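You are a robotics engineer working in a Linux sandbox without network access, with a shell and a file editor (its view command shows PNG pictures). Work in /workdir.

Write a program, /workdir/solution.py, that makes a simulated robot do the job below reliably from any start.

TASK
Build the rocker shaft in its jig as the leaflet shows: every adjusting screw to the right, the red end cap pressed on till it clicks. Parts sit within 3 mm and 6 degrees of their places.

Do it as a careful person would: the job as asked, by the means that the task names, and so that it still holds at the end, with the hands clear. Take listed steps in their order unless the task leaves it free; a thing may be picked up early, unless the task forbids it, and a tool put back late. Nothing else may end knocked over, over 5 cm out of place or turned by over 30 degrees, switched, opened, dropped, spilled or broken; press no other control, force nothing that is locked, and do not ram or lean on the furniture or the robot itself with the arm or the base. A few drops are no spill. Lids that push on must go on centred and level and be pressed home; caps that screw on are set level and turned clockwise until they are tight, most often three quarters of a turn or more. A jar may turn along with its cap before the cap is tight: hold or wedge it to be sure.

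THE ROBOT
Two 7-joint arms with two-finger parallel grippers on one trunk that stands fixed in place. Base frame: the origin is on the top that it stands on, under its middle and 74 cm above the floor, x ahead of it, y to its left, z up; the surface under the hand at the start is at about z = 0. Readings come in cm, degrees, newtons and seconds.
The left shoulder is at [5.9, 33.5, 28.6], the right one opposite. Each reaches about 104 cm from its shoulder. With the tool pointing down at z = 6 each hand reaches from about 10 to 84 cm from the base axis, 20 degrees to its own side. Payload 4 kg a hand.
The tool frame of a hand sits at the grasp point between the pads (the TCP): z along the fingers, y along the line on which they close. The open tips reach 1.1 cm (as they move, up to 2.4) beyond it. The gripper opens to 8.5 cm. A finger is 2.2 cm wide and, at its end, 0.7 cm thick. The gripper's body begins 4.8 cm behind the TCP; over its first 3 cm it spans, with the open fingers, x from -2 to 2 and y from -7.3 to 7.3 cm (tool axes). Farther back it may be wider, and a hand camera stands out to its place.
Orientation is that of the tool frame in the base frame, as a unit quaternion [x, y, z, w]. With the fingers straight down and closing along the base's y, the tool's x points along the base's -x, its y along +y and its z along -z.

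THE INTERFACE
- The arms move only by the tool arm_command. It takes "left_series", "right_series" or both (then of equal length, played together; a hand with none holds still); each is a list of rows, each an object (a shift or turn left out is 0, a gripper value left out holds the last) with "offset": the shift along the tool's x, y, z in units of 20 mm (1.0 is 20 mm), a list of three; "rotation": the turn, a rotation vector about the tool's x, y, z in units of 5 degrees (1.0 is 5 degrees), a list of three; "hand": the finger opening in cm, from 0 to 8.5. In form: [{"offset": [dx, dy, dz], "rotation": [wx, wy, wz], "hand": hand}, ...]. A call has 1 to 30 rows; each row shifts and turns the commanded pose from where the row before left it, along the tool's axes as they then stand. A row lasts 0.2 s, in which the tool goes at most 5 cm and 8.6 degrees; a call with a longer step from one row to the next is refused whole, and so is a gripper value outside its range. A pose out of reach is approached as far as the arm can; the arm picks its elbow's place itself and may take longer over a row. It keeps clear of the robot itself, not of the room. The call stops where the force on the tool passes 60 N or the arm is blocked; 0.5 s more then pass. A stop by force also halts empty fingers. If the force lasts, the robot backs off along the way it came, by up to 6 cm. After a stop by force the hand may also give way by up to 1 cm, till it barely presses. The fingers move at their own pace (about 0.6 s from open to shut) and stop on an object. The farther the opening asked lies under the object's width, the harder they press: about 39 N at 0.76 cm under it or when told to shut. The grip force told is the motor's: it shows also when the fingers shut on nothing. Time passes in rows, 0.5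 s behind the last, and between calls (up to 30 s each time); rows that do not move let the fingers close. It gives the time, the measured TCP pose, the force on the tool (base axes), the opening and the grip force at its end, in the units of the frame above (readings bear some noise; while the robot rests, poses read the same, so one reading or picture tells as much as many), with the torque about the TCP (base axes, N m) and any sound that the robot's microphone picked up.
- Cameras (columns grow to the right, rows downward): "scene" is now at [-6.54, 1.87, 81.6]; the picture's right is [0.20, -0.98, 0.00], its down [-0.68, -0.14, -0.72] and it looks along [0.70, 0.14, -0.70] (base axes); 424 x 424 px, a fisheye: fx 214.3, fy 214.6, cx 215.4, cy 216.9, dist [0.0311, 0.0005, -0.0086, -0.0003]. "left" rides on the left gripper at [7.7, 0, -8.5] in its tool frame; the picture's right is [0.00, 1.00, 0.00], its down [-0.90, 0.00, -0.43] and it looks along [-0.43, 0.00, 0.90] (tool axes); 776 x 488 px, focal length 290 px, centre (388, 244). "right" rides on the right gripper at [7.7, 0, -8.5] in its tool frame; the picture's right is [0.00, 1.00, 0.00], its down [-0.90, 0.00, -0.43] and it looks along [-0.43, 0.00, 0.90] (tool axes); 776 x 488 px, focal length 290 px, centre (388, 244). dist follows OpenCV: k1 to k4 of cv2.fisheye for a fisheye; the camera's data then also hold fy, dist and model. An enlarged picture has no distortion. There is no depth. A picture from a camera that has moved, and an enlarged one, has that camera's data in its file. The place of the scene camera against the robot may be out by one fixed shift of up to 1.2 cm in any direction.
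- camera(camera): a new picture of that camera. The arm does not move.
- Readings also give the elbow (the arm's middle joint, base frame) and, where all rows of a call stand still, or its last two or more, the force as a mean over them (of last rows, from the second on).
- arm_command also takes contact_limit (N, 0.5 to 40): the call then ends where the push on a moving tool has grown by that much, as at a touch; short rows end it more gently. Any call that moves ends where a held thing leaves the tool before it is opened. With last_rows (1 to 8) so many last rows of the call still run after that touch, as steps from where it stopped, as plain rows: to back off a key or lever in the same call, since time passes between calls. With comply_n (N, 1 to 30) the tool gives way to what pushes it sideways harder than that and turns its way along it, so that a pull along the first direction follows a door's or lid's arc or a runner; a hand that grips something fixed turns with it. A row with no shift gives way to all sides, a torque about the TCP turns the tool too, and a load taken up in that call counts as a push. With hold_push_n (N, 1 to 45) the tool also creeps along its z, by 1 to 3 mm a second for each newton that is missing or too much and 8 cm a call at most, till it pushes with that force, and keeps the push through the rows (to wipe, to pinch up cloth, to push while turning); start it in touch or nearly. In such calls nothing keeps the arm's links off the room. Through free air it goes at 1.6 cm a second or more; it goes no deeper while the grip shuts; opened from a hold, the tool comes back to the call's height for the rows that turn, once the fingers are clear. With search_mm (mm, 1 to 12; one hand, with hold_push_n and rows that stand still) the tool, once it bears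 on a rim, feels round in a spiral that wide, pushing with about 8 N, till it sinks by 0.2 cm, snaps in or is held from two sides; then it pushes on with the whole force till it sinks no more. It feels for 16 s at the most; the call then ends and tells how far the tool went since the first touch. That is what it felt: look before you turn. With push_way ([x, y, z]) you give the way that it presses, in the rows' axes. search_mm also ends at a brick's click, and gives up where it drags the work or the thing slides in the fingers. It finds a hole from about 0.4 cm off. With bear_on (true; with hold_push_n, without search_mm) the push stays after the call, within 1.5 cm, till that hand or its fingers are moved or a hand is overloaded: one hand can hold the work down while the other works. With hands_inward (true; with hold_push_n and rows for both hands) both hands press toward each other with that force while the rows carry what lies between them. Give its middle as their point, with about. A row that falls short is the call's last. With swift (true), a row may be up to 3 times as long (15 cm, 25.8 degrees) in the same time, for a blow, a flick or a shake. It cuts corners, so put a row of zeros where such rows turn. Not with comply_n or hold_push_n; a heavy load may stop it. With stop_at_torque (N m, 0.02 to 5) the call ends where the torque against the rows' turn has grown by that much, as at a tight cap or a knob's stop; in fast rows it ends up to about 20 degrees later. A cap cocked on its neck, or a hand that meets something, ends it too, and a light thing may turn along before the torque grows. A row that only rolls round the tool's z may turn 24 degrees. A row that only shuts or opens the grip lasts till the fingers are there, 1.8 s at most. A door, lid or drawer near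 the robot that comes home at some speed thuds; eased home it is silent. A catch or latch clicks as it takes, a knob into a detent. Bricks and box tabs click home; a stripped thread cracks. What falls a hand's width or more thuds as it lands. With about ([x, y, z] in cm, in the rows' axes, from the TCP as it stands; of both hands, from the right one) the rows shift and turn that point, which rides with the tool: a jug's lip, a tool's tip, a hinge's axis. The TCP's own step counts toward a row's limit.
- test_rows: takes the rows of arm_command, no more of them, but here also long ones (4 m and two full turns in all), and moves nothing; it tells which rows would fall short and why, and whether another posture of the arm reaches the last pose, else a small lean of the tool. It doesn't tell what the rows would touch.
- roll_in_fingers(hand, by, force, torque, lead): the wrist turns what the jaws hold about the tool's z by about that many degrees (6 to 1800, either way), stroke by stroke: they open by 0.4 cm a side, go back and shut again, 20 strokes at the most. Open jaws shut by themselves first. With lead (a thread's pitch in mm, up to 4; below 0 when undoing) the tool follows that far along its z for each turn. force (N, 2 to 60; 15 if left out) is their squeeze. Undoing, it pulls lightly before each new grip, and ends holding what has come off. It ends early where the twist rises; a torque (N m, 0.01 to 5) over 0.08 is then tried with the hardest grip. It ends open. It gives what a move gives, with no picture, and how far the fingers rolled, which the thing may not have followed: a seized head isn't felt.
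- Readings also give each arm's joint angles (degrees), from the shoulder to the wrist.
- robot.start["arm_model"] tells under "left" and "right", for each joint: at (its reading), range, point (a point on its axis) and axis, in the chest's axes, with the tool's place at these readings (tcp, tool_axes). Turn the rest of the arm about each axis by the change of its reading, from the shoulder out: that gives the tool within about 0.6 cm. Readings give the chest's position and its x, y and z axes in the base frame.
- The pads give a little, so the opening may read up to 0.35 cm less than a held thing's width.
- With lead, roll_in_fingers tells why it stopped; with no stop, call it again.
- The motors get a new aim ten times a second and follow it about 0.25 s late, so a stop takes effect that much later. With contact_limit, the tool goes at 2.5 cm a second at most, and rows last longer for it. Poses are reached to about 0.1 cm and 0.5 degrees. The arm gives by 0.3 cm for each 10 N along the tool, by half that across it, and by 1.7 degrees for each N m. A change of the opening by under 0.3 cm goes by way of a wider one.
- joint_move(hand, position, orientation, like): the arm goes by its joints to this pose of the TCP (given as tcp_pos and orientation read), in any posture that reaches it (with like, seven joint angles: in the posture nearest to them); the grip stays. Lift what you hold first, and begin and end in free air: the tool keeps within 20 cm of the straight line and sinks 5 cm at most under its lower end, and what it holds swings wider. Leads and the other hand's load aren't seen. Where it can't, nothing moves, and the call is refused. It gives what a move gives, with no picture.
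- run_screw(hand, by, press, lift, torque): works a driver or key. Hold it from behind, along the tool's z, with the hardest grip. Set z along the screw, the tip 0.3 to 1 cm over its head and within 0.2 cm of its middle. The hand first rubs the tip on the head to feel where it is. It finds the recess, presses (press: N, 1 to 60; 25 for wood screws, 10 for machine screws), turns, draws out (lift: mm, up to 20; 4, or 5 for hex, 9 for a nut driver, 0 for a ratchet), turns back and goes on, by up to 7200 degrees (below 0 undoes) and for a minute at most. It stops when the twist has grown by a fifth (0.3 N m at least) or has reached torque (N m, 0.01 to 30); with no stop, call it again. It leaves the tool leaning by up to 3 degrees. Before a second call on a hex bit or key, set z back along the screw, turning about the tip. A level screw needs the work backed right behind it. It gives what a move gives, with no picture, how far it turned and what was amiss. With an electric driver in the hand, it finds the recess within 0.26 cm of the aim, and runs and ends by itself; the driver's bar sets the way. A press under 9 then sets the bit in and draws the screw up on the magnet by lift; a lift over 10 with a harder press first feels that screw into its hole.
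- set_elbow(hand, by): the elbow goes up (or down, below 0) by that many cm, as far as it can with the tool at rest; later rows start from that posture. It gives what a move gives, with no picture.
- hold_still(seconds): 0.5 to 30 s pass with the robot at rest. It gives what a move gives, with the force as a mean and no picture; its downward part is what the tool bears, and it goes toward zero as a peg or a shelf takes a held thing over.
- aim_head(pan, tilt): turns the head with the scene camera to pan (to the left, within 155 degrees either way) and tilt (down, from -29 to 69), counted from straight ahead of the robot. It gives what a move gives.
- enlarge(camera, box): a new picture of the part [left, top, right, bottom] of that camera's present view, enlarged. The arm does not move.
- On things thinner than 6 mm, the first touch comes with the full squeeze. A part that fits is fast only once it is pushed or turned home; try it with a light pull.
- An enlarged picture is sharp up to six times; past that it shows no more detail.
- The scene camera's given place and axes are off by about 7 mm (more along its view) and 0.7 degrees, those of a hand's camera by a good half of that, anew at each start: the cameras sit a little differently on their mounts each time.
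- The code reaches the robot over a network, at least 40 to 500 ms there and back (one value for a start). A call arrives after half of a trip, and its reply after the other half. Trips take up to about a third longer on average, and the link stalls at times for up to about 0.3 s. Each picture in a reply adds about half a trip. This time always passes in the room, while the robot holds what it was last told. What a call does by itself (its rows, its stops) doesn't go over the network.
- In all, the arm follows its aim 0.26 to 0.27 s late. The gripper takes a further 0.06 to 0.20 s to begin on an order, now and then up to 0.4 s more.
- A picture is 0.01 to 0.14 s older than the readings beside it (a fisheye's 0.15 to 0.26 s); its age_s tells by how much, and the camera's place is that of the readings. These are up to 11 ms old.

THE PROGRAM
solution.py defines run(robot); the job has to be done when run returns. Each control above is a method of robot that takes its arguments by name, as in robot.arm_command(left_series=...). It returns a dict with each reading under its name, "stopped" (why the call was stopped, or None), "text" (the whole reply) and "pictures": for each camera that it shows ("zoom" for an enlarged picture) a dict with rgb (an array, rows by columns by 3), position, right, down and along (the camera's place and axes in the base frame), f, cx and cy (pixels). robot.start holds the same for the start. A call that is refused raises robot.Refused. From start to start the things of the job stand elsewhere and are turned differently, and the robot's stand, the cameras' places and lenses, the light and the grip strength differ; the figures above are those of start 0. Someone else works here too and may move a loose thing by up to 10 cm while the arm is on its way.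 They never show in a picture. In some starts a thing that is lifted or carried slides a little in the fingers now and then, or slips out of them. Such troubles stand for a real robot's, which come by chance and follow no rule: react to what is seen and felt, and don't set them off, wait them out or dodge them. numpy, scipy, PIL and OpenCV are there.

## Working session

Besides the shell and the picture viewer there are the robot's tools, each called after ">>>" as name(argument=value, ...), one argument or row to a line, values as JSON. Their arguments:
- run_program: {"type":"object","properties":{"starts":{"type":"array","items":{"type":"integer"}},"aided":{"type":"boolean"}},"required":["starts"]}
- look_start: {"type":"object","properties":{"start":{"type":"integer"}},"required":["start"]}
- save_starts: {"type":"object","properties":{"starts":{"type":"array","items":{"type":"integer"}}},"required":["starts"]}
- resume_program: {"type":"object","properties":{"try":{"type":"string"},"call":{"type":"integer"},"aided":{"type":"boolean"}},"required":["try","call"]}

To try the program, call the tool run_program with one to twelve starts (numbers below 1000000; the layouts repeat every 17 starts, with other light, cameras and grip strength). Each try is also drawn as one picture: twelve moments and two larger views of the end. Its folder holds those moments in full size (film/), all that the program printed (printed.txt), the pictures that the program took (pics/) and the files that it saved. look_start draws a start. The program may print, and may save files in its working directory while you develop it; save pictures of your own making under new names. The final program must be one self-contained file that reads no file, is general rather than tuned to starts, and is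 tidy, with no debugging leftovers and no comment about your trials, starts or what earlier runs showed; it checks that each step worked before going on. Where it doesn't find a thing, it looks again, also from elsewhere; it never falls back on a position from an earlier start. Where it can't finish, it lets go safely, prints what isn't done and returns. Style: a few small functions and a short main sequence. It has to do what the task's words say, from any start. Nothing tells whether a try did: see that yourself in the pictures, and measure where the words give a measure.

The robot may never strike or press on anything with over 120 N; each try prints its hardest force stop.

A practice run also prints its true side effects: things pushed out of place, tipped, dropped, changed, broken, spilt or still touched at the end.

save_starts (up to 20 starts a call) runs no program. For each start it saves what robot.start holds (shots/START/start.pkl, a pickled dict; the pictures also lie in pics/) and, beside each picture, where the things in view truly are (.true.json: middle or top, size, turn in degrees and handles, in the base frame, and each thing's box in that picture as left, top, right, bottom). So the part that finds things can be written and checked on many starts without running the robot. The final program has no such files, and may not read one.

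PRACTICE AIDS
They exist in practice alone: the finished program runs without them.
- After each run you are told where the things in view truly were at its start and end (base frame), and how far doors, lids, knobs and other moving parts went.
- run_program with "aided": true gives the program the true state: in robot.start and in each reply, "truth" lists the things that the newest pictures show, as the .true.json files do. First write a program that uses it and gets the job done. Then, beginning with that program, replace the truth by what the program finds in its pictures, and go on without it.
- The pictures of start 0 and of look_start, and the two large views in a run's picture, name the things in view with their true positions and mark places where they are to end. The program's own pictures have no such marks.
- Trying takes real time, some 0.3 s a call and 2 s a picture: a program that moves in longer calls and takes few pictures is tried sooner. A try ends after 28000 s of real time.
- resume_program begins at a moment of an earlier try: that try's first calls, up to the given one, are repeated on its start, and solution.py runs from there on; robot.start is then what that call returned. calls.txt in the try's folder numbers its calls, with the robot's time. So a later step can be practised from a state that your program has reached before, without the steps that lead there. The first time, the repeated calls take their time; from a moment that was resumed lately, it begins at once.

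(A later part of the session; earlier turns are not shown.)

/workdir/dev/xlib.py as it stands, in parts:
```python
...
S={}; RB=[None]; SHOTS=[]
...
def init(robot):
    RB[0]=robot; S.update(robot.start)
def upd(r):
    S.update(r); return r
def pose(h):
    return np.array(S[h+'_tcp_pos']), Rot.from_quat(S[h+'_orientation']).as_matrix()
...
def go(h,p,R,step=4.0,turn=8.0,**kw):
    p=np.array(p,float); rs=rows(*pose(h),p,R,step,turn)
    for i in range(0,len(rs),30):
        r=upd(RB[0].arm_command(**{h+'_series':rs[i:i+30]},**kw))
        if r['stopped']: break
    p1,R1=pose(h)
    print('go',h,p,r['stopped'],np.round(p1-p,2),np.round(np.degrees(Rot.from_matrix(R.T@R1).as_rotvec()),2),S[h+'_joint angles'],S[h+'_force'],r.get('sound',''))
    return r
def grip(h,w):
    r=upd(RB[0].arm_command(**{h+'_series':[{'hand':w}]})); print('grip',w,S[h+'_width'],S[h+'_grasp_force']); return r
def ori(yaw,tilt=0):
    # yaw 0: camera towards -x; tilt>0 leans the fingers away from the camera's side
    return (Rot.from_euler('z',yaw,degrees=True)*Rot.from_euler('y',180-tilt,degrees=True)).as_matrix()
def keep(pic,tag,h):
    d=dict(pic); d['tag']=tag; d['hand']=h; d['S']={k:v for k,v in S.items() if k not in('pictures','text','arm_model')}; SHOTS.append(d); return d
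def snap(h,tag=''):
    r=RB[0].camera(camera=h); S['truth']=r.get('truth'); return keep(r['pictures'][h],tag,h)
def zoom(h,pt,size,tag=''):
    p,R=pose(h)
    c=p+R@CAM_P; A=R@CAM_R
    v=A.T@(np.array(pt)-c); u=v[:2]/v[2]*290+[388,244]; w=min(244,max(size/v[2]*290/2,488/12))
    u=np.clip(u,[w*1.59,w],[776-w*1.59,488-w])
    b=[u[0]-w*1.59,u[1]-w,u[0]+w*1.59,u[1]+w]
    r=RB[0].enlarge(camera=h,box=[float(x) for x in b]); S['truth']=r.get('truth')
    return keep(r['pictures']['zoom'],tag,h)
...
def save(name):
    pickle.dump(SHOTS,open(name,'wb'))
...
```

>>> run_program(
  starts=[0],
  aided=true,
)

```text
start 0: the program ran to its end; ended at 60 s after 57 calls; force stops 0; side effects: none; picture: runs/004_start0/film.png
truly, at the start (base frame, cm): rocker shaft middle [49.6, 12.1, 9.1], turned -109.0 degrees; thrust washer middle [36.8, -16.6, 1.8], turned -107.0 degrees; inlet rocker middle [20.8, 23.2, 0.8], turned -66.0 degrees; rocker pedestal middle [34.6, 28.9, 1.0], turned -77.0 degrees; exhaust rocker middle [23.4, -17.8, 0.8], turned -171.0 degrees; spacer tube middle [51.5, 21.0, 1.1], turned -46.0 degrees; inlet rocker middle [38.6, 19.3, 0.8], turned -9.0 degrees; rocker pedestal middle [15.1, 2.6, 1.0], turned -104.0 degrees; exhaust rocker middle [12.3, -22.7, 0.8], turned -101.0 degrees; thrust washer middle [35.2, -21.9, 1.8], turned -107.0 degrees; end cap middle [30.1, -8.8, 0.7], turned -115.0 degrees; shaft holder middle [49.6, 12.1, 1.5], turned -109.0 degrees; leaflet middle [55.4, -19.6, 13.3], turned -89.0 degrees; washer holder middle [36.0, -19.3, 1.1], turned -107.0 degrees
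truly, at the end (base frame, cm): rocker shaft middle [49.6, 12.1, 9.1], turned -109.0 degrees; thrust washer middle [36.8, -16.6, 1.8], turned -107.0 degrees; inlet rocker middle [20.8, 23.2, 0.8], turned -66.0 degrees; rocker pedestal middle [34.6, 28.9, 1.0], turned -77.0 degrees; exhaust rocker middle [23.4, -17.8, 0.8], turned -171.0 degrees; spacer tube middle [51.5, 21.0, 1.1], turned -46.0 degrees; inlet rocker middle [38.6, 19.3, 0.8], turned -9.0 degrees; rocker pedestal middle [15.1, 2.6, 1.0], turned -104.0 degrees; exhaust rocker middle [12.3, -22.7, 0.8], turned -101.0 degrees; thrust washer middle [35.2, -21.9, 1.8], turned -107.0 degrees; end cap middle [30.1, -8.8, 0.7], turned -115.0 degrees; washer holder middle [36.0, -19.3, 1.1], turned -107.0 degrees; leaflet middle [55.4, -19.6, 13.3], turned -89.0 degrees; shaft holder middle [49.6, 12.1, 1.5], turned -109.0 degrees
 [145.1, -92.8, 30.2, 116.7, 59.7, 117.4, 175.2] [0.7, 0.1, -0.1] 
go left [34.6   24.262 24.355] None [ 0.22  0.11 -0.04] [-0.08 -0.08  0.  ] [148.3, -70.2, 51.8, 116.9, 52.8, 111.4, 170.6] [0.1, 0.0, -0.5] 
go left [34.6   34.567 24.127] None [-0.08 -4.38  0.05] [0.04 9.89 0.16] [137.2, -85.1, 34.4, 119.5, 51.2, 117.4, 175.6] [0.3, 0.1, 1.1] 
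go left [46.862 21.    24.455] None [-12.32   9.07  -0.25] [-11.73 -11.86 -89.27] [137.4, -85.0, 34.6, 119.4, 51.2, 117.3, 175.5] [-0.8, -0.1, 0.0] 
go left [51.5   16.362 24.455] None [-15.26  11.98  -0.27] [  0.   -13.32   0.32] [140.9, -84.0, 37.5, 117.3, 54.4, 117.5, 175.7] [0.1, -0.8, -0.6] 
go left [51.5   26.667 24.227] None [-15.14   1.61  -0.04] [-0.13 11.6  -0.22] [140.9, -83.9, 37.6, 117.3, 54.6, 117.3, 175.4] [-0.9, 0.5, 0.4] 
go left [49.6   20.398 29.27 ] None [-12.89   7.57  -4.99] [-0.28 21.11 -0.08] [141.3, -84.1, 37.7, 116.8, 55.2, 117.2, 175.7] [0.0, -0.2, 0.4] 
go left [45. 22. 36.] None [ -7.85   5.5  -10.93] [ -0.24 -13.07  -0.57] [142.3, -82.5, 38.3, 115.2, 55.4, 117.5, 175.5] [-0.4, -0.5, 0.2] 
go right [ 36. -20.  30.] None [ 0.03 -0.03  0.12] [ 0.11  0.11 -0.11] [7.2, 4.5, -17.3, 103.2, 1.5, 72.6, 155.2] [1.0, 0.2, -0.4] 
go right [ 28.229 -17.8    22.164] None [-0.02 -0.1  -0.17] [ 0.11 -0.11 -0.11] [12.3, 1.9, -22.2, 122.4, 1.1, 55.8, 144.9] [0.9, 0.8, -1.1] 
go right [ 20.631 -17.8    22.527] None [-0.02  0.13  0.29] [-0.15 -0.15  0.49] [18.4, -19.7, -38.7, 137.1, 6.2, 47.1, 119.1] [0.0, -0.4, 0.8] 
go right [ 23.25  -18.652  22.686] None [ 0.06  0.04 -0.14] [-0.17 -0.    0.01] [118.2, -41.5, 51.6, 136.8, 33.6, 59.7, 175.2] [-0.3, -0.7, 0.2] 
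go right [34.929 -8.8   22.064] None [ 0.04  0.06 -0.06] [ 0.34  0.34 -0.34] [169.5, -26.9, 113.0, 107.4, 27.4, 64.5, 113.5] [-0.4, -0.1, -0.3] 
go right [27.331 -8.8   22.427] None [-0.24 -0.12  0.02] [-0.26 -0.39  0.51] [155.5, -1.5, 90.4, 127.7, 27.8, 46.6, 96.2] [-1.3, 0.5, 0.2] 
go right [29.95  -9.652 22.586] None [ 0.14  0.07 -0.12] [-0.25  0.09 -0.07] [150.5, -51.3, 68.0, 124.2, 51.8, 69.7, 158.9] [-0.1, 0.4, 0.1] 
go right [ 40.829 -19.3    23.364] None [ 0.05 -0.01  0.15] [-0.23 -0.23 -0.11] [144.4, -38.0, 92.7, 106.9, 39.6, 74.9, 117.1] [0.4, -0.1, 0.5] 
go right [ 33.231 -19.3    23.727] None [ 0.05  0.02 -0.07] [ 0.36 -0.04  0.05] [120.4, -21.2, 62.4, 131.5, 44.6, 56.3, 97.0] [0.0, -0.1, 0.2] 
go right [ 35.85  -20.152  23.886] None [-0.05 -0.05  0.07] [-0.04 -0.34 -0.01] [136.7, -66.3, 56.2, 120.6, 53.9, 88.5, 171.0] [0.6, 0.6, -0.4]
```

```bash
cd /workdir; head -16 runs/004_start0/printed.txt; ls runs/004_start0; cat > dev/mont.py <<'EOF'
import cv2,numpy as np,glob,sys
def mont(ims,cols,w=640,out='/workdir/view/a.png',labels=None):
    h=int(w*ims[0].shape[0]/ims[0].shape[1])
    t=[]
    for i,im in enumerate(ims):
        s=min(w/im.shape[1],h/im.shape[0]); r=cv2.resize(im,None,fx=s,fy=s,interpolation=cv2.INTER_AREA if s<1 else cv2.INTER_CUBIC)[:h,:w]
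        c=np.zeros((h,w,3),np.uint8); c[:r.shape[0],:r.shape[1]]=r
        cv2.putText(c,str(labels[i]) if labels else str(i),(4,18),0,.55,(0,255,255),1,cv2.LINE_AA); t.append(c)
    while len(t)%cols: t.append(np.zeros_like(t[0]))
    cv2.imwrite(out,np.vstack([np.hstack(t[i:i+cols]) for i in range(0,len(t),cols)]))
if __name__=='__main__':
    f=[x for a in sys.argv[3:] for x in sorted(glob.glob(a))]
    mont([cv2.imread(x) for x in f],int(sys.argv[1]),int(sys.argv[2]),labels=[x.split('/')[-1][:-4] for x in f])
EOF
python3 dev/mont.py 5 400 'runs/004_start0/pics/*zoom.png'
```

```text
/workdir/runs/004_start0
go right [ 36. -25.  38.] None [-0.08  0.   -0.06] [-0.11  0.    0.  ] [1.9, -0.2, -12.6, 93.5, -0.2, 86.7, 165.6] [-0.2, 0.3, 0.7] 
go left [36. 10. 36.] None [-0.17  0.17 -0.19] [-0.11 -0.11 -0.11] [0.6, 13.2, -46.8, 86.5, 9.8, 84.6, 132.4] [0.1, 0.2, 0.2] 
go left [36.  6. 30.] None [ 0.32 -0.25  0.27] [-0.11  0.11  0.  ] [8.7, 20.1, -46.1, 89.5, 14.7, 76.8, 123.5] [-0.2, -0.2, 0.0] 
go left [30.  6. 26.] None [-0.01  0.09  0.06] [ 0.56 -0.15 -0.1 ] [22.4, 6.0, -44.0, 115.1, 27.7, 54.8, 99.0] [0.5, -0.5, 0.1] 
go left [28. 14. 28.] None [-0.22 -0.01  0.03] [-0.25  0.29 -0.01] [73.3, -13.4, 26.3, 124.0, 8.1, 53.6, 174.2] [0.2, 0.1, 0.7] 
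go left [30. 16. 28.] None [ 0.19 -0.2  -0.19] [ 0.07 -0.21 -0.09] [140.2, -56.7, 53.6, 119.3, 44.2, 84.2, 175.2] [-1.0, 0.7, 0.3] 
go left [36. 12. 30.] None [-3.19  2.2  -1.11] [ -5.01  -2.76 -23.84] [166.7, -77.0, 38.6, 109.2, 54.4, 117.3, 175.4] [0.2, -0.2, -0.4] 
go left [28.   3.5 28. ] None [ 4.66 10.57  0.94] [ -7.93 -10.98 -68.55] [167.0, -76.8, 38.8, 109.2, 54.3, 117.3, 175.6] [0.6, -0.7, 0.1] 
go left [33.962 19.3   24.155] None [-1.34 -5.21  4.71] [ -7.93 -10.98 -68.55] [166.9, -76.9, 38.7, 109.4, 54.3, 117.2, 175.4] [0.1, -0.5, -0.8] 
go left [38.6   14.662 24.155] None [ 0.04  0.19 -0.19] [-0.    0.32 -0.08] [161.3, -66.8, 64.1, 106.0, 59.4, 106.4, 172.7] [0.6, -0.8, -1.0] 
go left [38.6   24.967 23.927] None [-0.39 -0.16  0.17] [-0.4  -0.24  0.09] [145.1, -92.8, 30.2, 116.7, 59.7, 117.4, 175.2] [0.3, 0.9, 0.0] 
go left [29.962 28.9   24.355] None [ 8.25 -4.1  -0.25] [-20.12 -19.48 -88.41] [145.1, -92.8, 30.2, 116.7, 59.7, 117.4, 175.2] [0.7, 0.1, -0.1] 
go left [34.6   24.262 24.355] None [ 0.22  0.11 -0.04] [-0.08 -0.08  0.  ] [148.3, -70.2, 51.8, 116.9, 52.8, 111.4, 170.6] [0.1, 0.0, -0.5] 
go left [34.6   34.567 24.127] None [-0.08 -4.38  0.05] [0.04 9.89 0.16] [137.2, -85.1, 34.4, 119.5, 51.2, 117.4, 175.6] [0.3, 0.1, 1.1] 
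go left [46.862 21.    24.455] None [-12.32   9.07  -0.25] [-11.73 -11.86 -89.27] [137.4, -85.0, 34.6, 119.4, 51.2, 117.3, 175.5] [-0.8, -0.1, 0.0] 
calls.txt
film
film.png
pics
printed.txt
solution.py
x1.pkl
```

View /workdir/view/a.png

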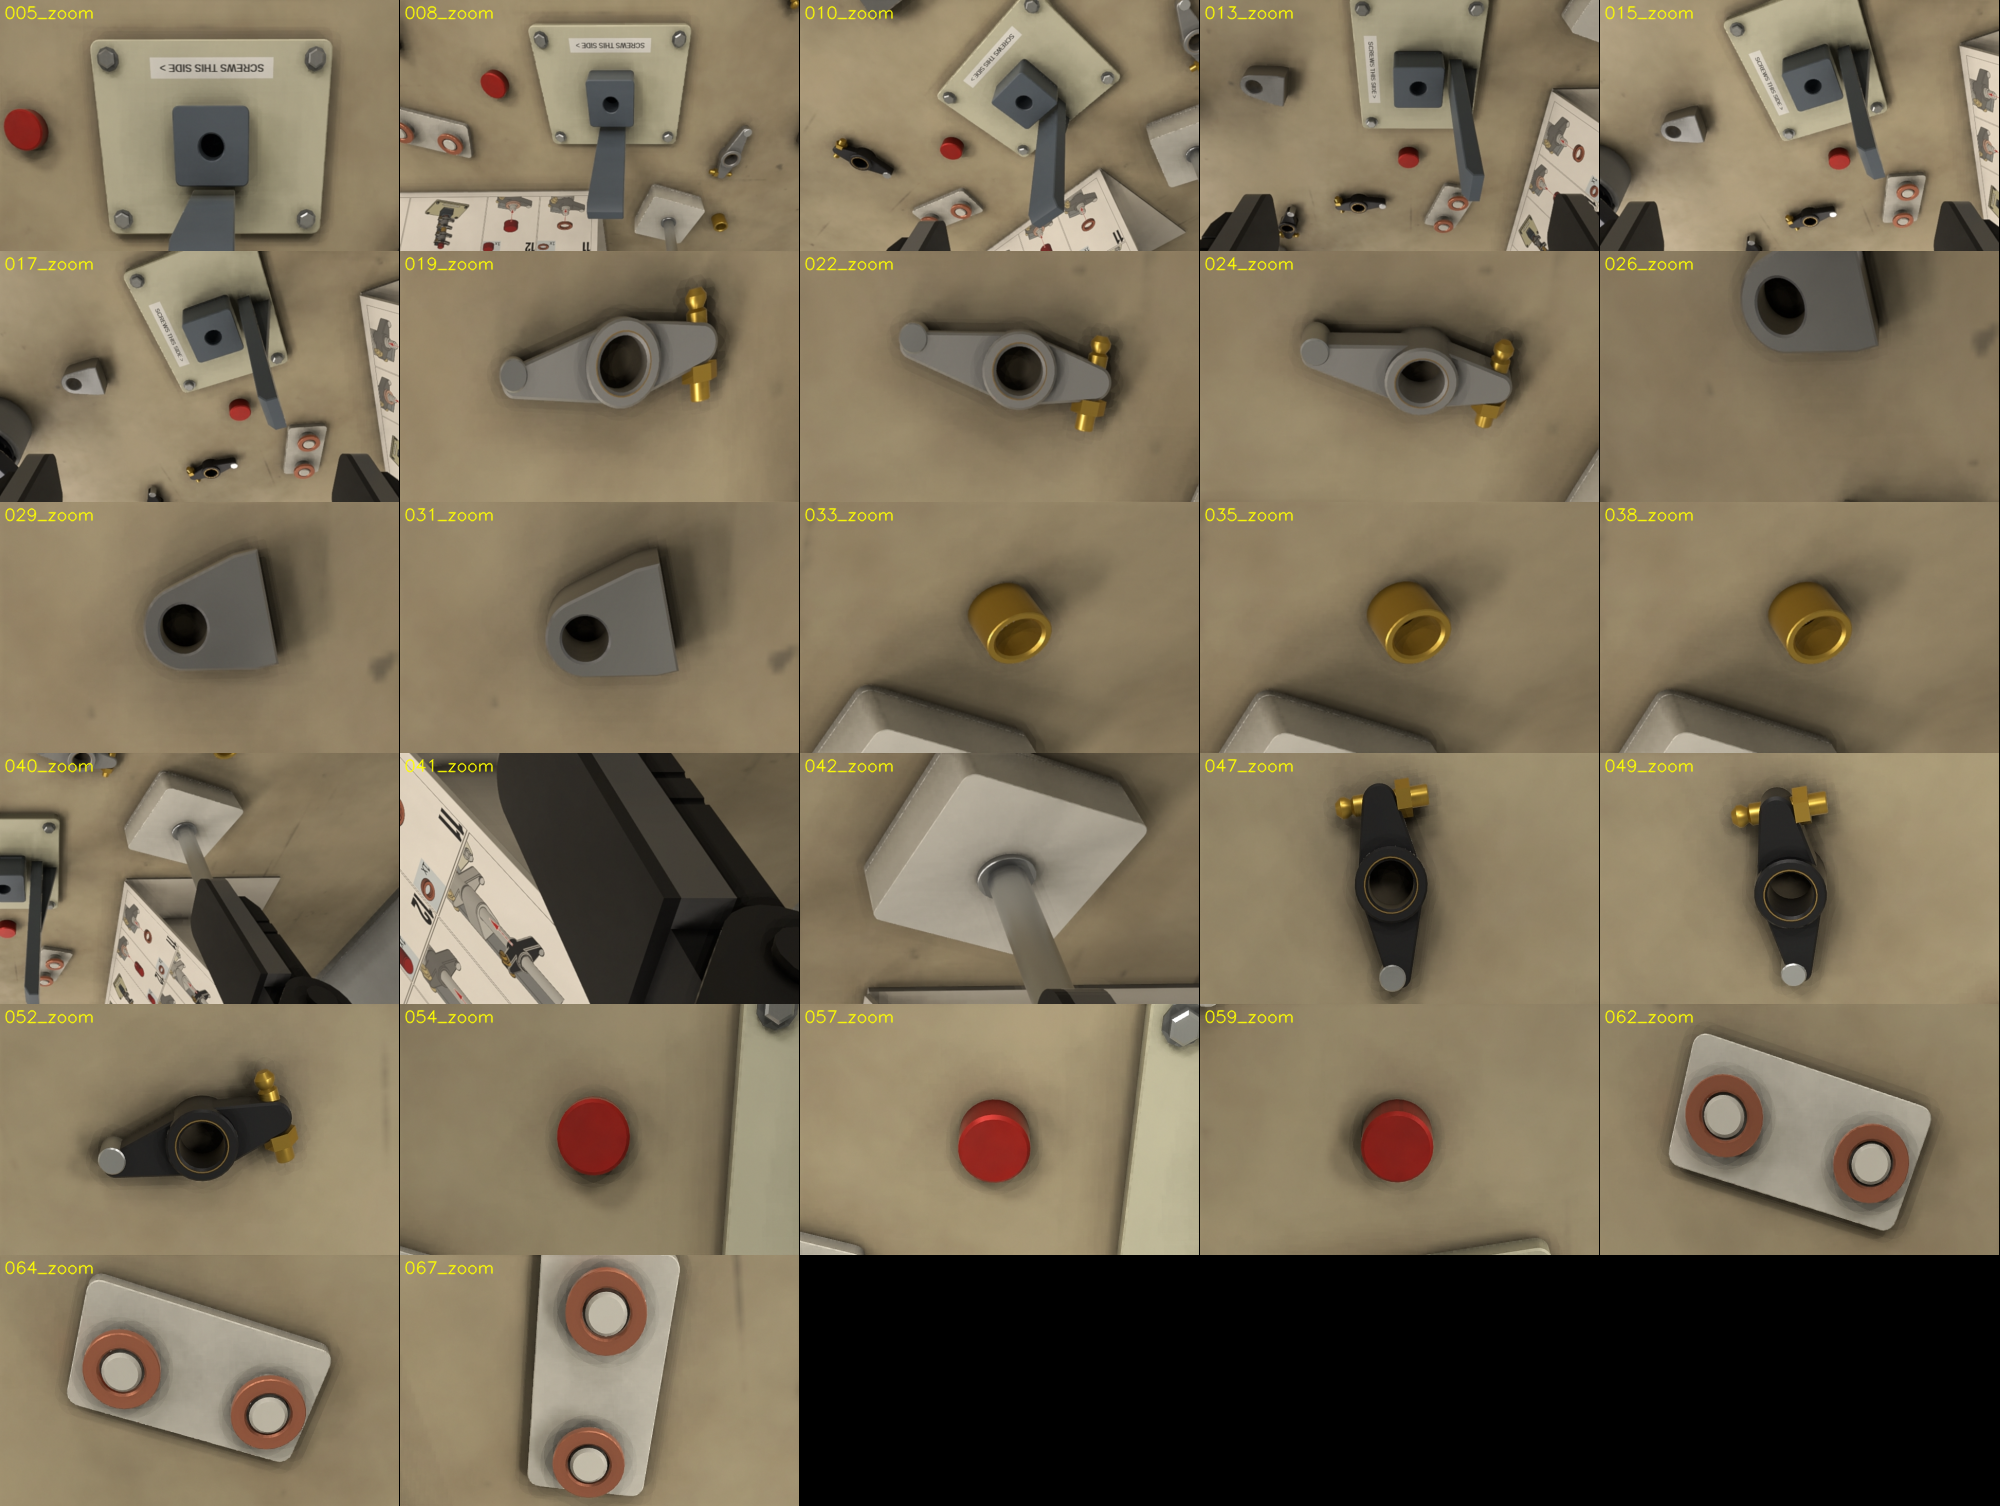

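```bash
cd /workdir; cat > dev/vis.py <<'EOF'
import numpy as np, cv2, pickle, sys
sys.path.insert(0,'/workdir/dev')
from mont import mont
from scipy.spatial.transform import Rotation as Rot
np.set_printoptions(precision=3,suppress=True,linewidth=170)
def proj(p,X):
    A=np.array([p['right'],p['down'],p['along']]); v=(np.asarray(X,float)-p['position'])@A.T
    return v[...,:2]/v[...,2:]*p['f']+[p['cx'],p['cy']]
def ray(p,uv):
    A=np.array([p['right'],p['down'],p['along']]); d=np.array([(uv[0]-p['cx'])/p['f'],(uv[1]-p['cy'])/p['f'],1])@A
    return d/np.linalg.norm(d)
def onz(p,uv,z):
    d=ray(p,uv); return p['position']+d*(z-p['position'][2])/d[2]
def rect(p,o,ex,ey,w,h,res=100,grid=1.0):
    xs=np.arange(-w/2,w/2,1/res); ys=np.arange(h/2,-h/2,-1/res)
    X=np.array(o)+xs[None,:,None]*np.array(ex)+ys[:,None,None]*np.array(ey)
    uv=proj(p,X).astype(np.float32)
    im=cv2.remap(p['rgb'][...,::-1].copy(),uv[...,0],uv[...,1],cv2.INTER_CUBIC)
    if grid:
        for gx in np.arange(np.ceil(-w/2/grid),w/2/grid):
            for gy in np.arange(np.ceil(-h/2/grid),h/2/grid):
                c=(int(round((gx*grid+w/2)*res)),int(round((h/2-gy*grid)*res)))
                cv2.drawMarker(im,c,(0,255,0) if gx==0 or gy==0 else (255,255,0),cv2.MARKER_CROSS,7,1)
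    return im
def top(p,c,yaw,w,h,res=100,grid=1.0):
    a=np.radians(yaw); return rect(p,c,[np.cos(a),np.sin(a),0],[-np.sin(a),np.cos(a),0],w,h,res,grid)
EOF
python3 - <<'EOF'
import sys; sys.path.insert(0,'dev')
from vis import *
D=pickle.load(open('runs/004_start0/x1.pkl','rb'))
for i,p in enumerate(D): print(i,p['tag'],p['position'],p['f'],p['cx'],p['cy'])
ims=[top(D[8],[38.6,19.3,1.6],-9,9,5.6),top(D[19],[23.4,-17.8,1.6],-171,9,5.6),top(D[11],[34.6,28.9,2],-77,9,5.6),top(D[25],[36,-19.3,2],-107,9,5.6),top(D[13],[51.5,21,2.2],0,9,5.6),top(D[22],[30.1,-8.8,1.4],0,9,5.6)]
mont(ims,2,900)
EOF
```

```text
0 over [28.14 10.08 44.29] 289.6 388.0 244.0
1 jig [28.63  5.71 38.76] 982.1 458.2 681.3
2 jig [19.86  6.14 31.4 ] 508.0 441.6 428.0
3 jig [20.96 20.64 34.32] 696.8 527.7 304.2
4 jig [30.14 25.42 33.99] 745.4 402.9 243.5
5 jig [36.12 22.91 35.52] 751.3 374.6 257.1
6 jig [35.98 22.78 35.53] 749.7 371.4 259.9
7 inlet [35.92 22.8  35.46] 1554.7 195.5 1306.7
8 inlet [38.55 22.45 32.51] 1627.3 390.0 817.7
9 inlet [38.12 35.33 28.53] 1625.0 375.9 854.8
10 ped [38.12 35.33 28.52] 1213.5 592.1 1022.4
11 ped [34.79 32.06 32.8 ] 1626.3 401.8 832.2
12 ped [34.55 39.73 30.43] 1592.7 383.9 830.0
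13 spacer [34.57 39.63 30.43] 1736.2 -472.0 489.2
14 spacer [36.25 37.73 30.68] 1738.1 -405.7 531.2
15 spacer [36.26 37.67 30.7 ] 1738.1 -393.7 528.8
16 shaft [36.64 37.4  30.71] 729.6 104.6 113.9
17 shaft [36.64 37.4  30.71] 1738.1 -445.3 -468.1
18 shaft [36.64 37.4  30.71] 1736.2 -202.2 148.7
19 exh [ 20.52 -17.96  30.55] 1516.4 379.9 796.9
20 exh [ 10.5  -17.65  28.17] 1536.2 400.2 813.2
21 exh [ 21.67 -28.16  28.76] 1519.5 388.8 798.1
22 cap [27.24 -8.83 30.51] 1526.7 382.7 795.2
23 cap [16.93 -8.95 27.75] 1531.2 388.8 798.4
24 cap [ 28.4  -19.12  28.74] 1519.6 385.9 798.6
25 wash [ 33.09 -19.45  31.98] 1529.5 391.4 810.2
26 wash [ 23.14 -19.31  29.06] 1521.3 382.0 800.0
27 wash [ 34.06 -29.71  30.15] 1526.2 390.9 805.8
```

View /workdir/view/a.png

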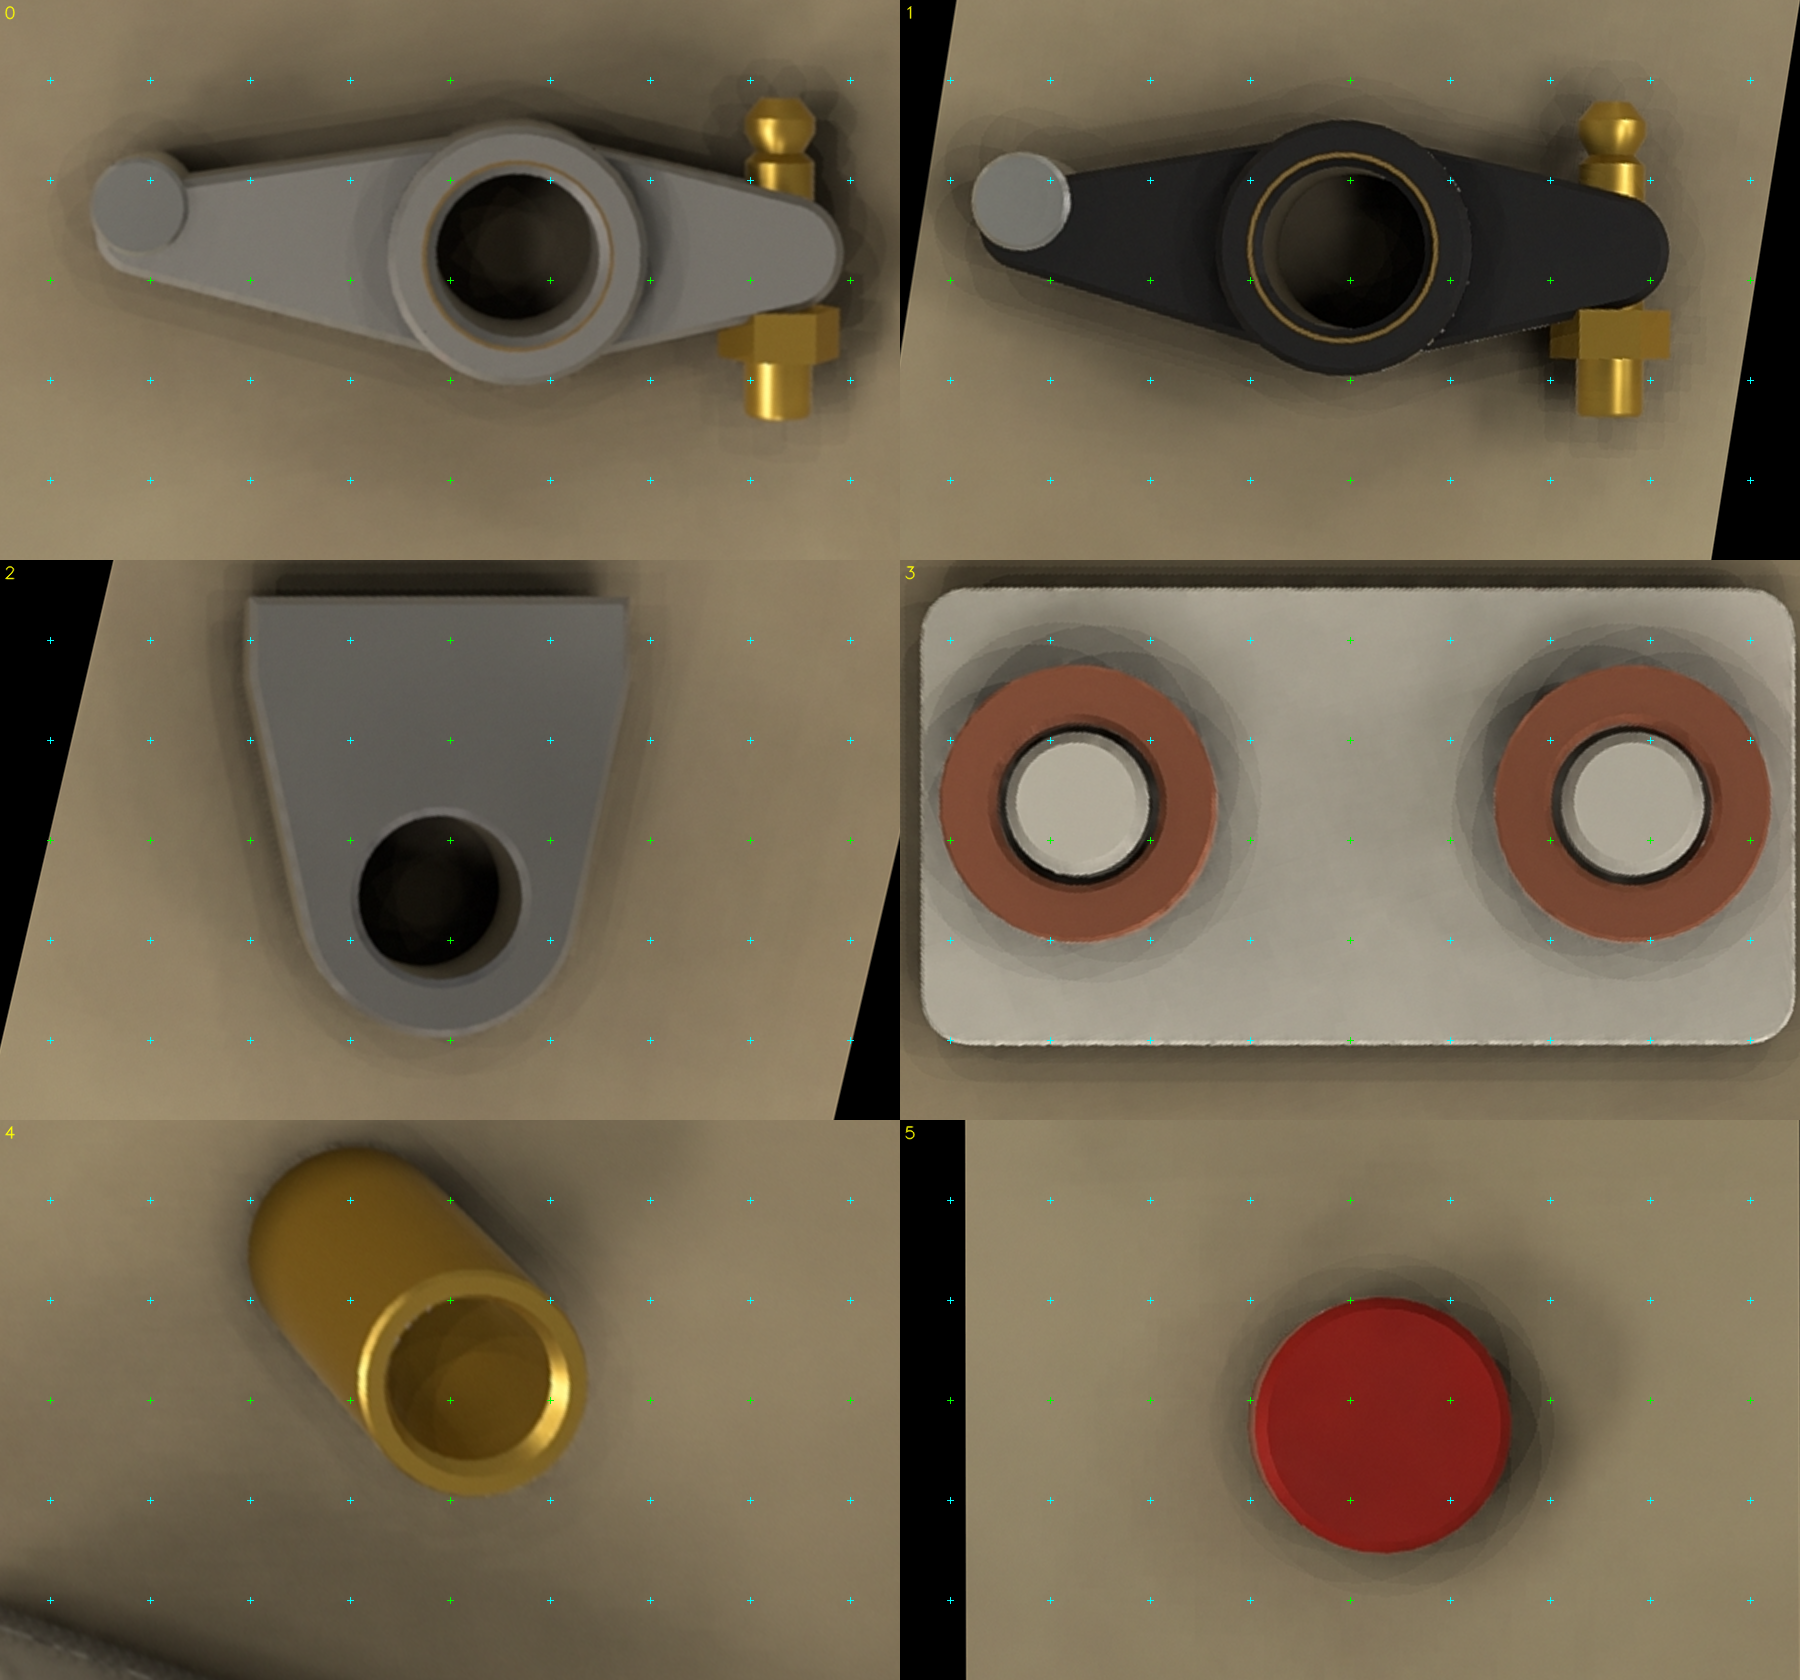

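```bash
cd /workdir; cat > dev/xkin.py <<'EOF'
class Kin:
    def __init__(s,start,h):
        m=start['arm_model'][h]; s.P=np.array(m['point'])+start['chest position']; s.A=np.array(m['axis']); s.A/=np.linalg.norm(s.A,axis=1)[:,None]
        s.at=np.radians(m['at']); s.lim=np.radians(m['range'])
        s.t=np.array(m['tcp'])+start['chest position']; s.T=np.array(m['tool_axes']).T
    def fk(s,q):
        q=np.atleast_2d(q); n=len(q); R=np.tile(np.eye(3),(n,1,1)); t=np.zeros((n,3)); P=[];A=[]
        for i in range(7):
            P.append(R@s.P[i]+t); A.append(R@s.A[i])
            Ri=Rot.from_rotvec((q[:,i]-s.at[i])[:,None]*s.A[i]).as_matrix()
            R=R@Ri; t=P[-1]-R@s.P[i]
        return R@s.t+t,R@s.T,np.stack(P,1),np.stack(A,1)
    def ik(s,p,R,q,it=40):
        q=np.array(np.atleast_2d(q),float)
        for k in range(it):
            t,T,P,A=s.fk(q)
            e=np.hstack([(p-t)/30,Rot.from_matrix(R@T.transpose(0,2,1)).as_rotvec()])
            J=np.concatenate([np.cross(A,t[:,None]-P)/30,A],2).transpose(0,2,1)
            d=(J.transpose(0,2,1)@np.linalg.solve(J@J.transpose(0,2,1)+1e-3*np.eye(6),e[...,None]))[...,0]
            q+=d/np.maximum(1,np.abs(d).max(1,keepdims=True)/.5)
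        q=(q+np.pi)%(2*np.pi)-np.pi
        return q,np.linalg.norm(e,axis=1),P
    def best(s,p,R,now=None):
        rng=np.random.default_rng(0); q0=rng.uniform(-1,1,(60,7))*[2,.6,1.5,.5,1,.6,3]+[0,.4,0,1.6,0,1.2,0]
        q,e,P=s.ik(np.array(p,float),R,q0)
        m=np.minimum(q-s.lim[:,0],s.lim[:,1]-q).min(1)
        c=np.where((e<1e-3)&(m>.05),0,1e3)+np.abs(q[:,2])+.5*np.abs(q[:,4])+.3*np.abs(q[:,0])-P[:,3,2]/20+.1/np.maximum(m,.01)
        i=c.argmin(); return (np.degrees(q[i]) if c[i]<500 else None)
KIN={}
def jump(h,p,R):
    if h not in KIN: KIN[h]=Kin(RB[0].start,h)
    q=KIN[h].best(p,R)
    if q is None: print('no ik',h,p); return False
    try:
        t=S['time_s']
        r=upd(RB[0].joint_move(hand=h,position=[float(x) for x in p],orientation=Rot.from_matrix(R).as_quat().tolist(),like=q.tolist()))
        p1,R1=pose(h); print('jump',h,np.array(p),r['stopped'],q.round(),S[h+'_joint angles'],np.round(p1-p,2),round(S['time_s']-t,1)); return True
    except RB[0].Refused as e:
        print('refused',h,p,e); return False
EOF
cat > dev/x2.py <<'EOF'
def szoom(pt,size,tag):
    p=RB[0].camera(camera='scene')['pictures']['scene']
    v=np.array([p['right'],p['down'],p['along']])@(np.array(pt)-p['position']); th=np.arctan2(np.hypot(*v[:2]),v[2]); u=v[:2]/np.hypot(*v[:2])*th*(1+.03*th*th)*p['f']+[p['cx'],p['cy']]
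    w=size/np.linalg.norm(v)*p['f']/2
    keep(RB[0].enlarge(camera='scene',box=[u[0]-w,u[1]-w,u[0]+w,u[1]+w])['pictures']['zoom'],tag,'scene')
def run(robot):
    init(robot)
    jump('left',[30,22,40],ori(-90,45))
    G=np.array([30,-12,38.])
    for yaw in (0,90):
        jump('right',G,ori(yaw))
        go('left',[30,14,47],ori(-90,55))
        for w in (8.5,2.6):
            grip('right',w); zoom('left',G+[0,0,7],24,f'grip{yaw}_{w}'); zoom('left',G+[0,0,0],8,f'tips{yaw}_{w}')
    szoom(G+[0,0,10],35,'scene grip')
    jump('right',[30,-30,38],ori(180))
    # side views of jig and shaft
    J=np.array([29.5,3.5,0])
    go('left',[30,20,30],ori(-90,35))
    go('left',[31,15,17],ori(-90,45)); zoom('left',J+[2,0,9],22,'jigside'); zoom('left',J+[3,0,16],6,'bartop'); zoom('left',J+[0,0,3],9,'block')
    go('left',[31,18,30],ori(-90,35))
    jump('left',[40,20,36],ori(-45,20))
    go('left',[41,20,22],ori(-45,45)); Sh=np.array([49.6,12.1,0])
    zoom('left',Sh+[0,0,9],22,'shaft'); zoom('left',Sh+[0,0,16.5],4,'shafttop'); zoom('left',Sh+[0,0,3],6,'collar')
    go('left',[45,16,28],ori(-45,20)); zoom('left',Sh+[0,0,16.5],4,'shafttop');zoom('left',Sh+[0,0,3],6,'collar')
    for w in (8.5,5,2.6,1.5,0):
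        grip('left',w); snap('left',f'fingers{w}')
    save('x2.pkl')
EOF
cat dev/xlib.py dev/xkin.py dev/x2.py > solution.py
```

```text
(no output)
```

>>> run_program(
  starts=[0],
  aided=true,
)

```text
start 0: the program ran to its end; ended at 74 s after 44 calls; force stops 0; side effects: none; picture: runs/005_start0/film.png
truly, at the start (base frame, cm): rocker shaft middle [49.6, 12.1, 9.1], turned -109.0 degrees; thrust washer middle [36.8, -16.6, 1.8], turned -107.0 degrees; inlet rocker middle [20.8, 23.2, 0.8], turned -66.0 degrees; rocker pedestal middle [34.6, 28.9, 1.0], turned -77.0 degrees; exhaust rocker middle [23.4, -17.8, 0.8], turned -171.0 degrees; spacer tube middle [51.5, 21.0, 1.1], turned -46.0 degrees; inlet rocker middle [38.6, 19.3, 0.8], turned -9.0 degrees; rocker pedestal middle [15.1, 2.6, 1.0], turned -104.0 degrees; exhaust rocker middle [12.3, -22.7, 0.8], turned -101.0 degrees; thrust washer middle [35.2, -21.9, 1.8], turned -107.0 degrees; end cap middle [30.1, -8.8, 0.7], turned -115.0 degrees; shaft holder middle [49.6, 12.1, 1.5], turned -109.0 degrees; leaflet middle [55.4, -19.6, 13.3], turned -89.0 degrees; washer holder middle [36.0, -19.3, 1.1], turned -107.0 degrees
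truly, at the end (base frame, cm): rocker shaft middle [49.6, 12.1, 9.1], turned -109.0 degrees; thrust washer middle [36.8, -16.6, 1.8], turned -107.0 degrees; inlet rocker middle [20.8, 23.2, 0.8], turned -66.0 degrees; rocker pedestal middle [34.6, 28.9, 1.0], turned -77.0 degrees; exhaust rocker middle [23.4, -17.8, 0.8], turned -171.0 degrees; spacer tube middle [51.5, 21.0, 1.1], turned -46.0 degrees; inlet rocker middle [38.6, 19.3, 0.8], turned -9.0 degrees; rocker pedestal middle [15.1, 2.6, 1.0], turned -104.0 degrees; exhaust rocker middle [12.3, -22.7, 0.8], turned -101.0 degrees; thrust washer middle [35.2, -21.9, 1.8], turned -107.0 degrees; end cap middle [30.1, -8.8, 0.7], turned -115.0 degrees; shaft holder middle [49.6, 12.1, 1.5], turned -109.0 degrees; washer holder middle [36.0, -19.3, 1.1], turned -107.0 degrees; leaflet middle [55.4, -19.6, 13.3], turned -89.0 degrees
jump left [30 22 40] None [-22.  -5.   2. 111. -40.  95. -62.] [-22.1, -5.3, 2.3, 111.2, -40.0, 95.1, -61.6] [-0.01  0.04 -0.02] 11.3
jump right [ 30. -12.  38.] None [ 43.   1.   2.  93.  -0.  87. 139.] [39.7, 0.6, -1.6, 92.4, 0.3, 86.8, 138.7] [-0.01  0.01  0.03] 2.0
go left [30. 14. 47.] None [-0.04 -0.03 -0.16] [0.18 0.17 0.18] [-17.8, -8.3, -2.4, 108.5, -52.8, 96.6, -72.5] [0.2, 0.0, 1.1] 
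grip 8.5 8.52 0.2
grip 2.6 2.65 0.1
jump right [ 30. -12.  38.] None [  41.    1.   -0.   92.    0.   87. -131.] [37.9, 0.8, -3.0, 92.4, -0.1, 86.8, -130.7] [ 0.02 -0.04 -0.05] 15.3
go left [30. 14. 47.] None [0.03 0.   0.09] [0.04 0.09 0.07] [-17.8, -8.2, -2.4, 108.0, -52.9, 96.8, -72.9] [-0.2, 0.2, 0.7] 
grip 8.5 8.5 0.2
grip 2.6 2.57 0.0
jump right [ 30 -30  38] None [  3. -10.  -3. 102.  -1.  88.  -6.] [4.2, -10.0, -1.9, 101.9, -0.4, 88.0, -6.3] [-0.06 -0.02 -0.01] 8.8
go left [30. 20. 30.] None [0.03 0.04 0.04] [ 0.11 -0.38 -0.2 ] [-17.3, -3.7, -5.0, 122.9, -36.5, 73.4, -63.1] [-1.4, 0.4, 0.1] 
go left [31. 15. 17.] None [ 0.07 -0.04 -0.05] [-0.15  0.28  0.06] [-19.5, 20.2, -13.3, 139.1, -61.0, 47.0, -30.1] [-0.1, 0.1, 0.4] 
go left [31. 18. 30.] None [-0.11  0.08 -0.11] [-0.1   0.03 -0.05] [-14.4, -3.2, -7.2, 122.4, -37.7, 70.3, -66.6] [0.3, 0.1, -0.1] 
jump left [40 20 36] None [  10.   -5.   -1.  105.  -12.   64. -142.] [4.9, -5.0, -6.0, 104.8, -12.8, 64.2, -142.0] [ 0.04 -0.04  0.02] 4.8
go left [41. 20. 22.] None [-0.09  0.19 -0.29] [-0.07  0.24  0.06] [7.9, 4.2, 16.8, 144.8, -89.5, 35.7, -47.3] [0.3, 0.3, -0.1] 
go left [45. 16. 28.] None [-0.24 -0.1   0.31] [-0.19 -0.37  0.09] [23.6, 5.2, 7.4, 109.6, -13.7, 47.9, -143.7] [-0.1, -0.2, 0.1] 
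grip 8.5 8.5 0.0
grip 5 5.06 0.0
grip 2.6 2.62 0.1
grip 1.5 1.5 0.0
grip 0 0.0 28.9
```

```bash
cd /workdir; python3 - <<'EOF'
import sys; sys.path.insert(0,'dev')
from vis import *
D=pickle.load(open('runs/005_start0/x2.pkl','rb'))
mont([p['rgb'][...,::-1] for p in D],4,490,labels=[f"{i} {p['tag']}" for i,p in enumerate(D)])
EOF
```

```text
(no output)
```

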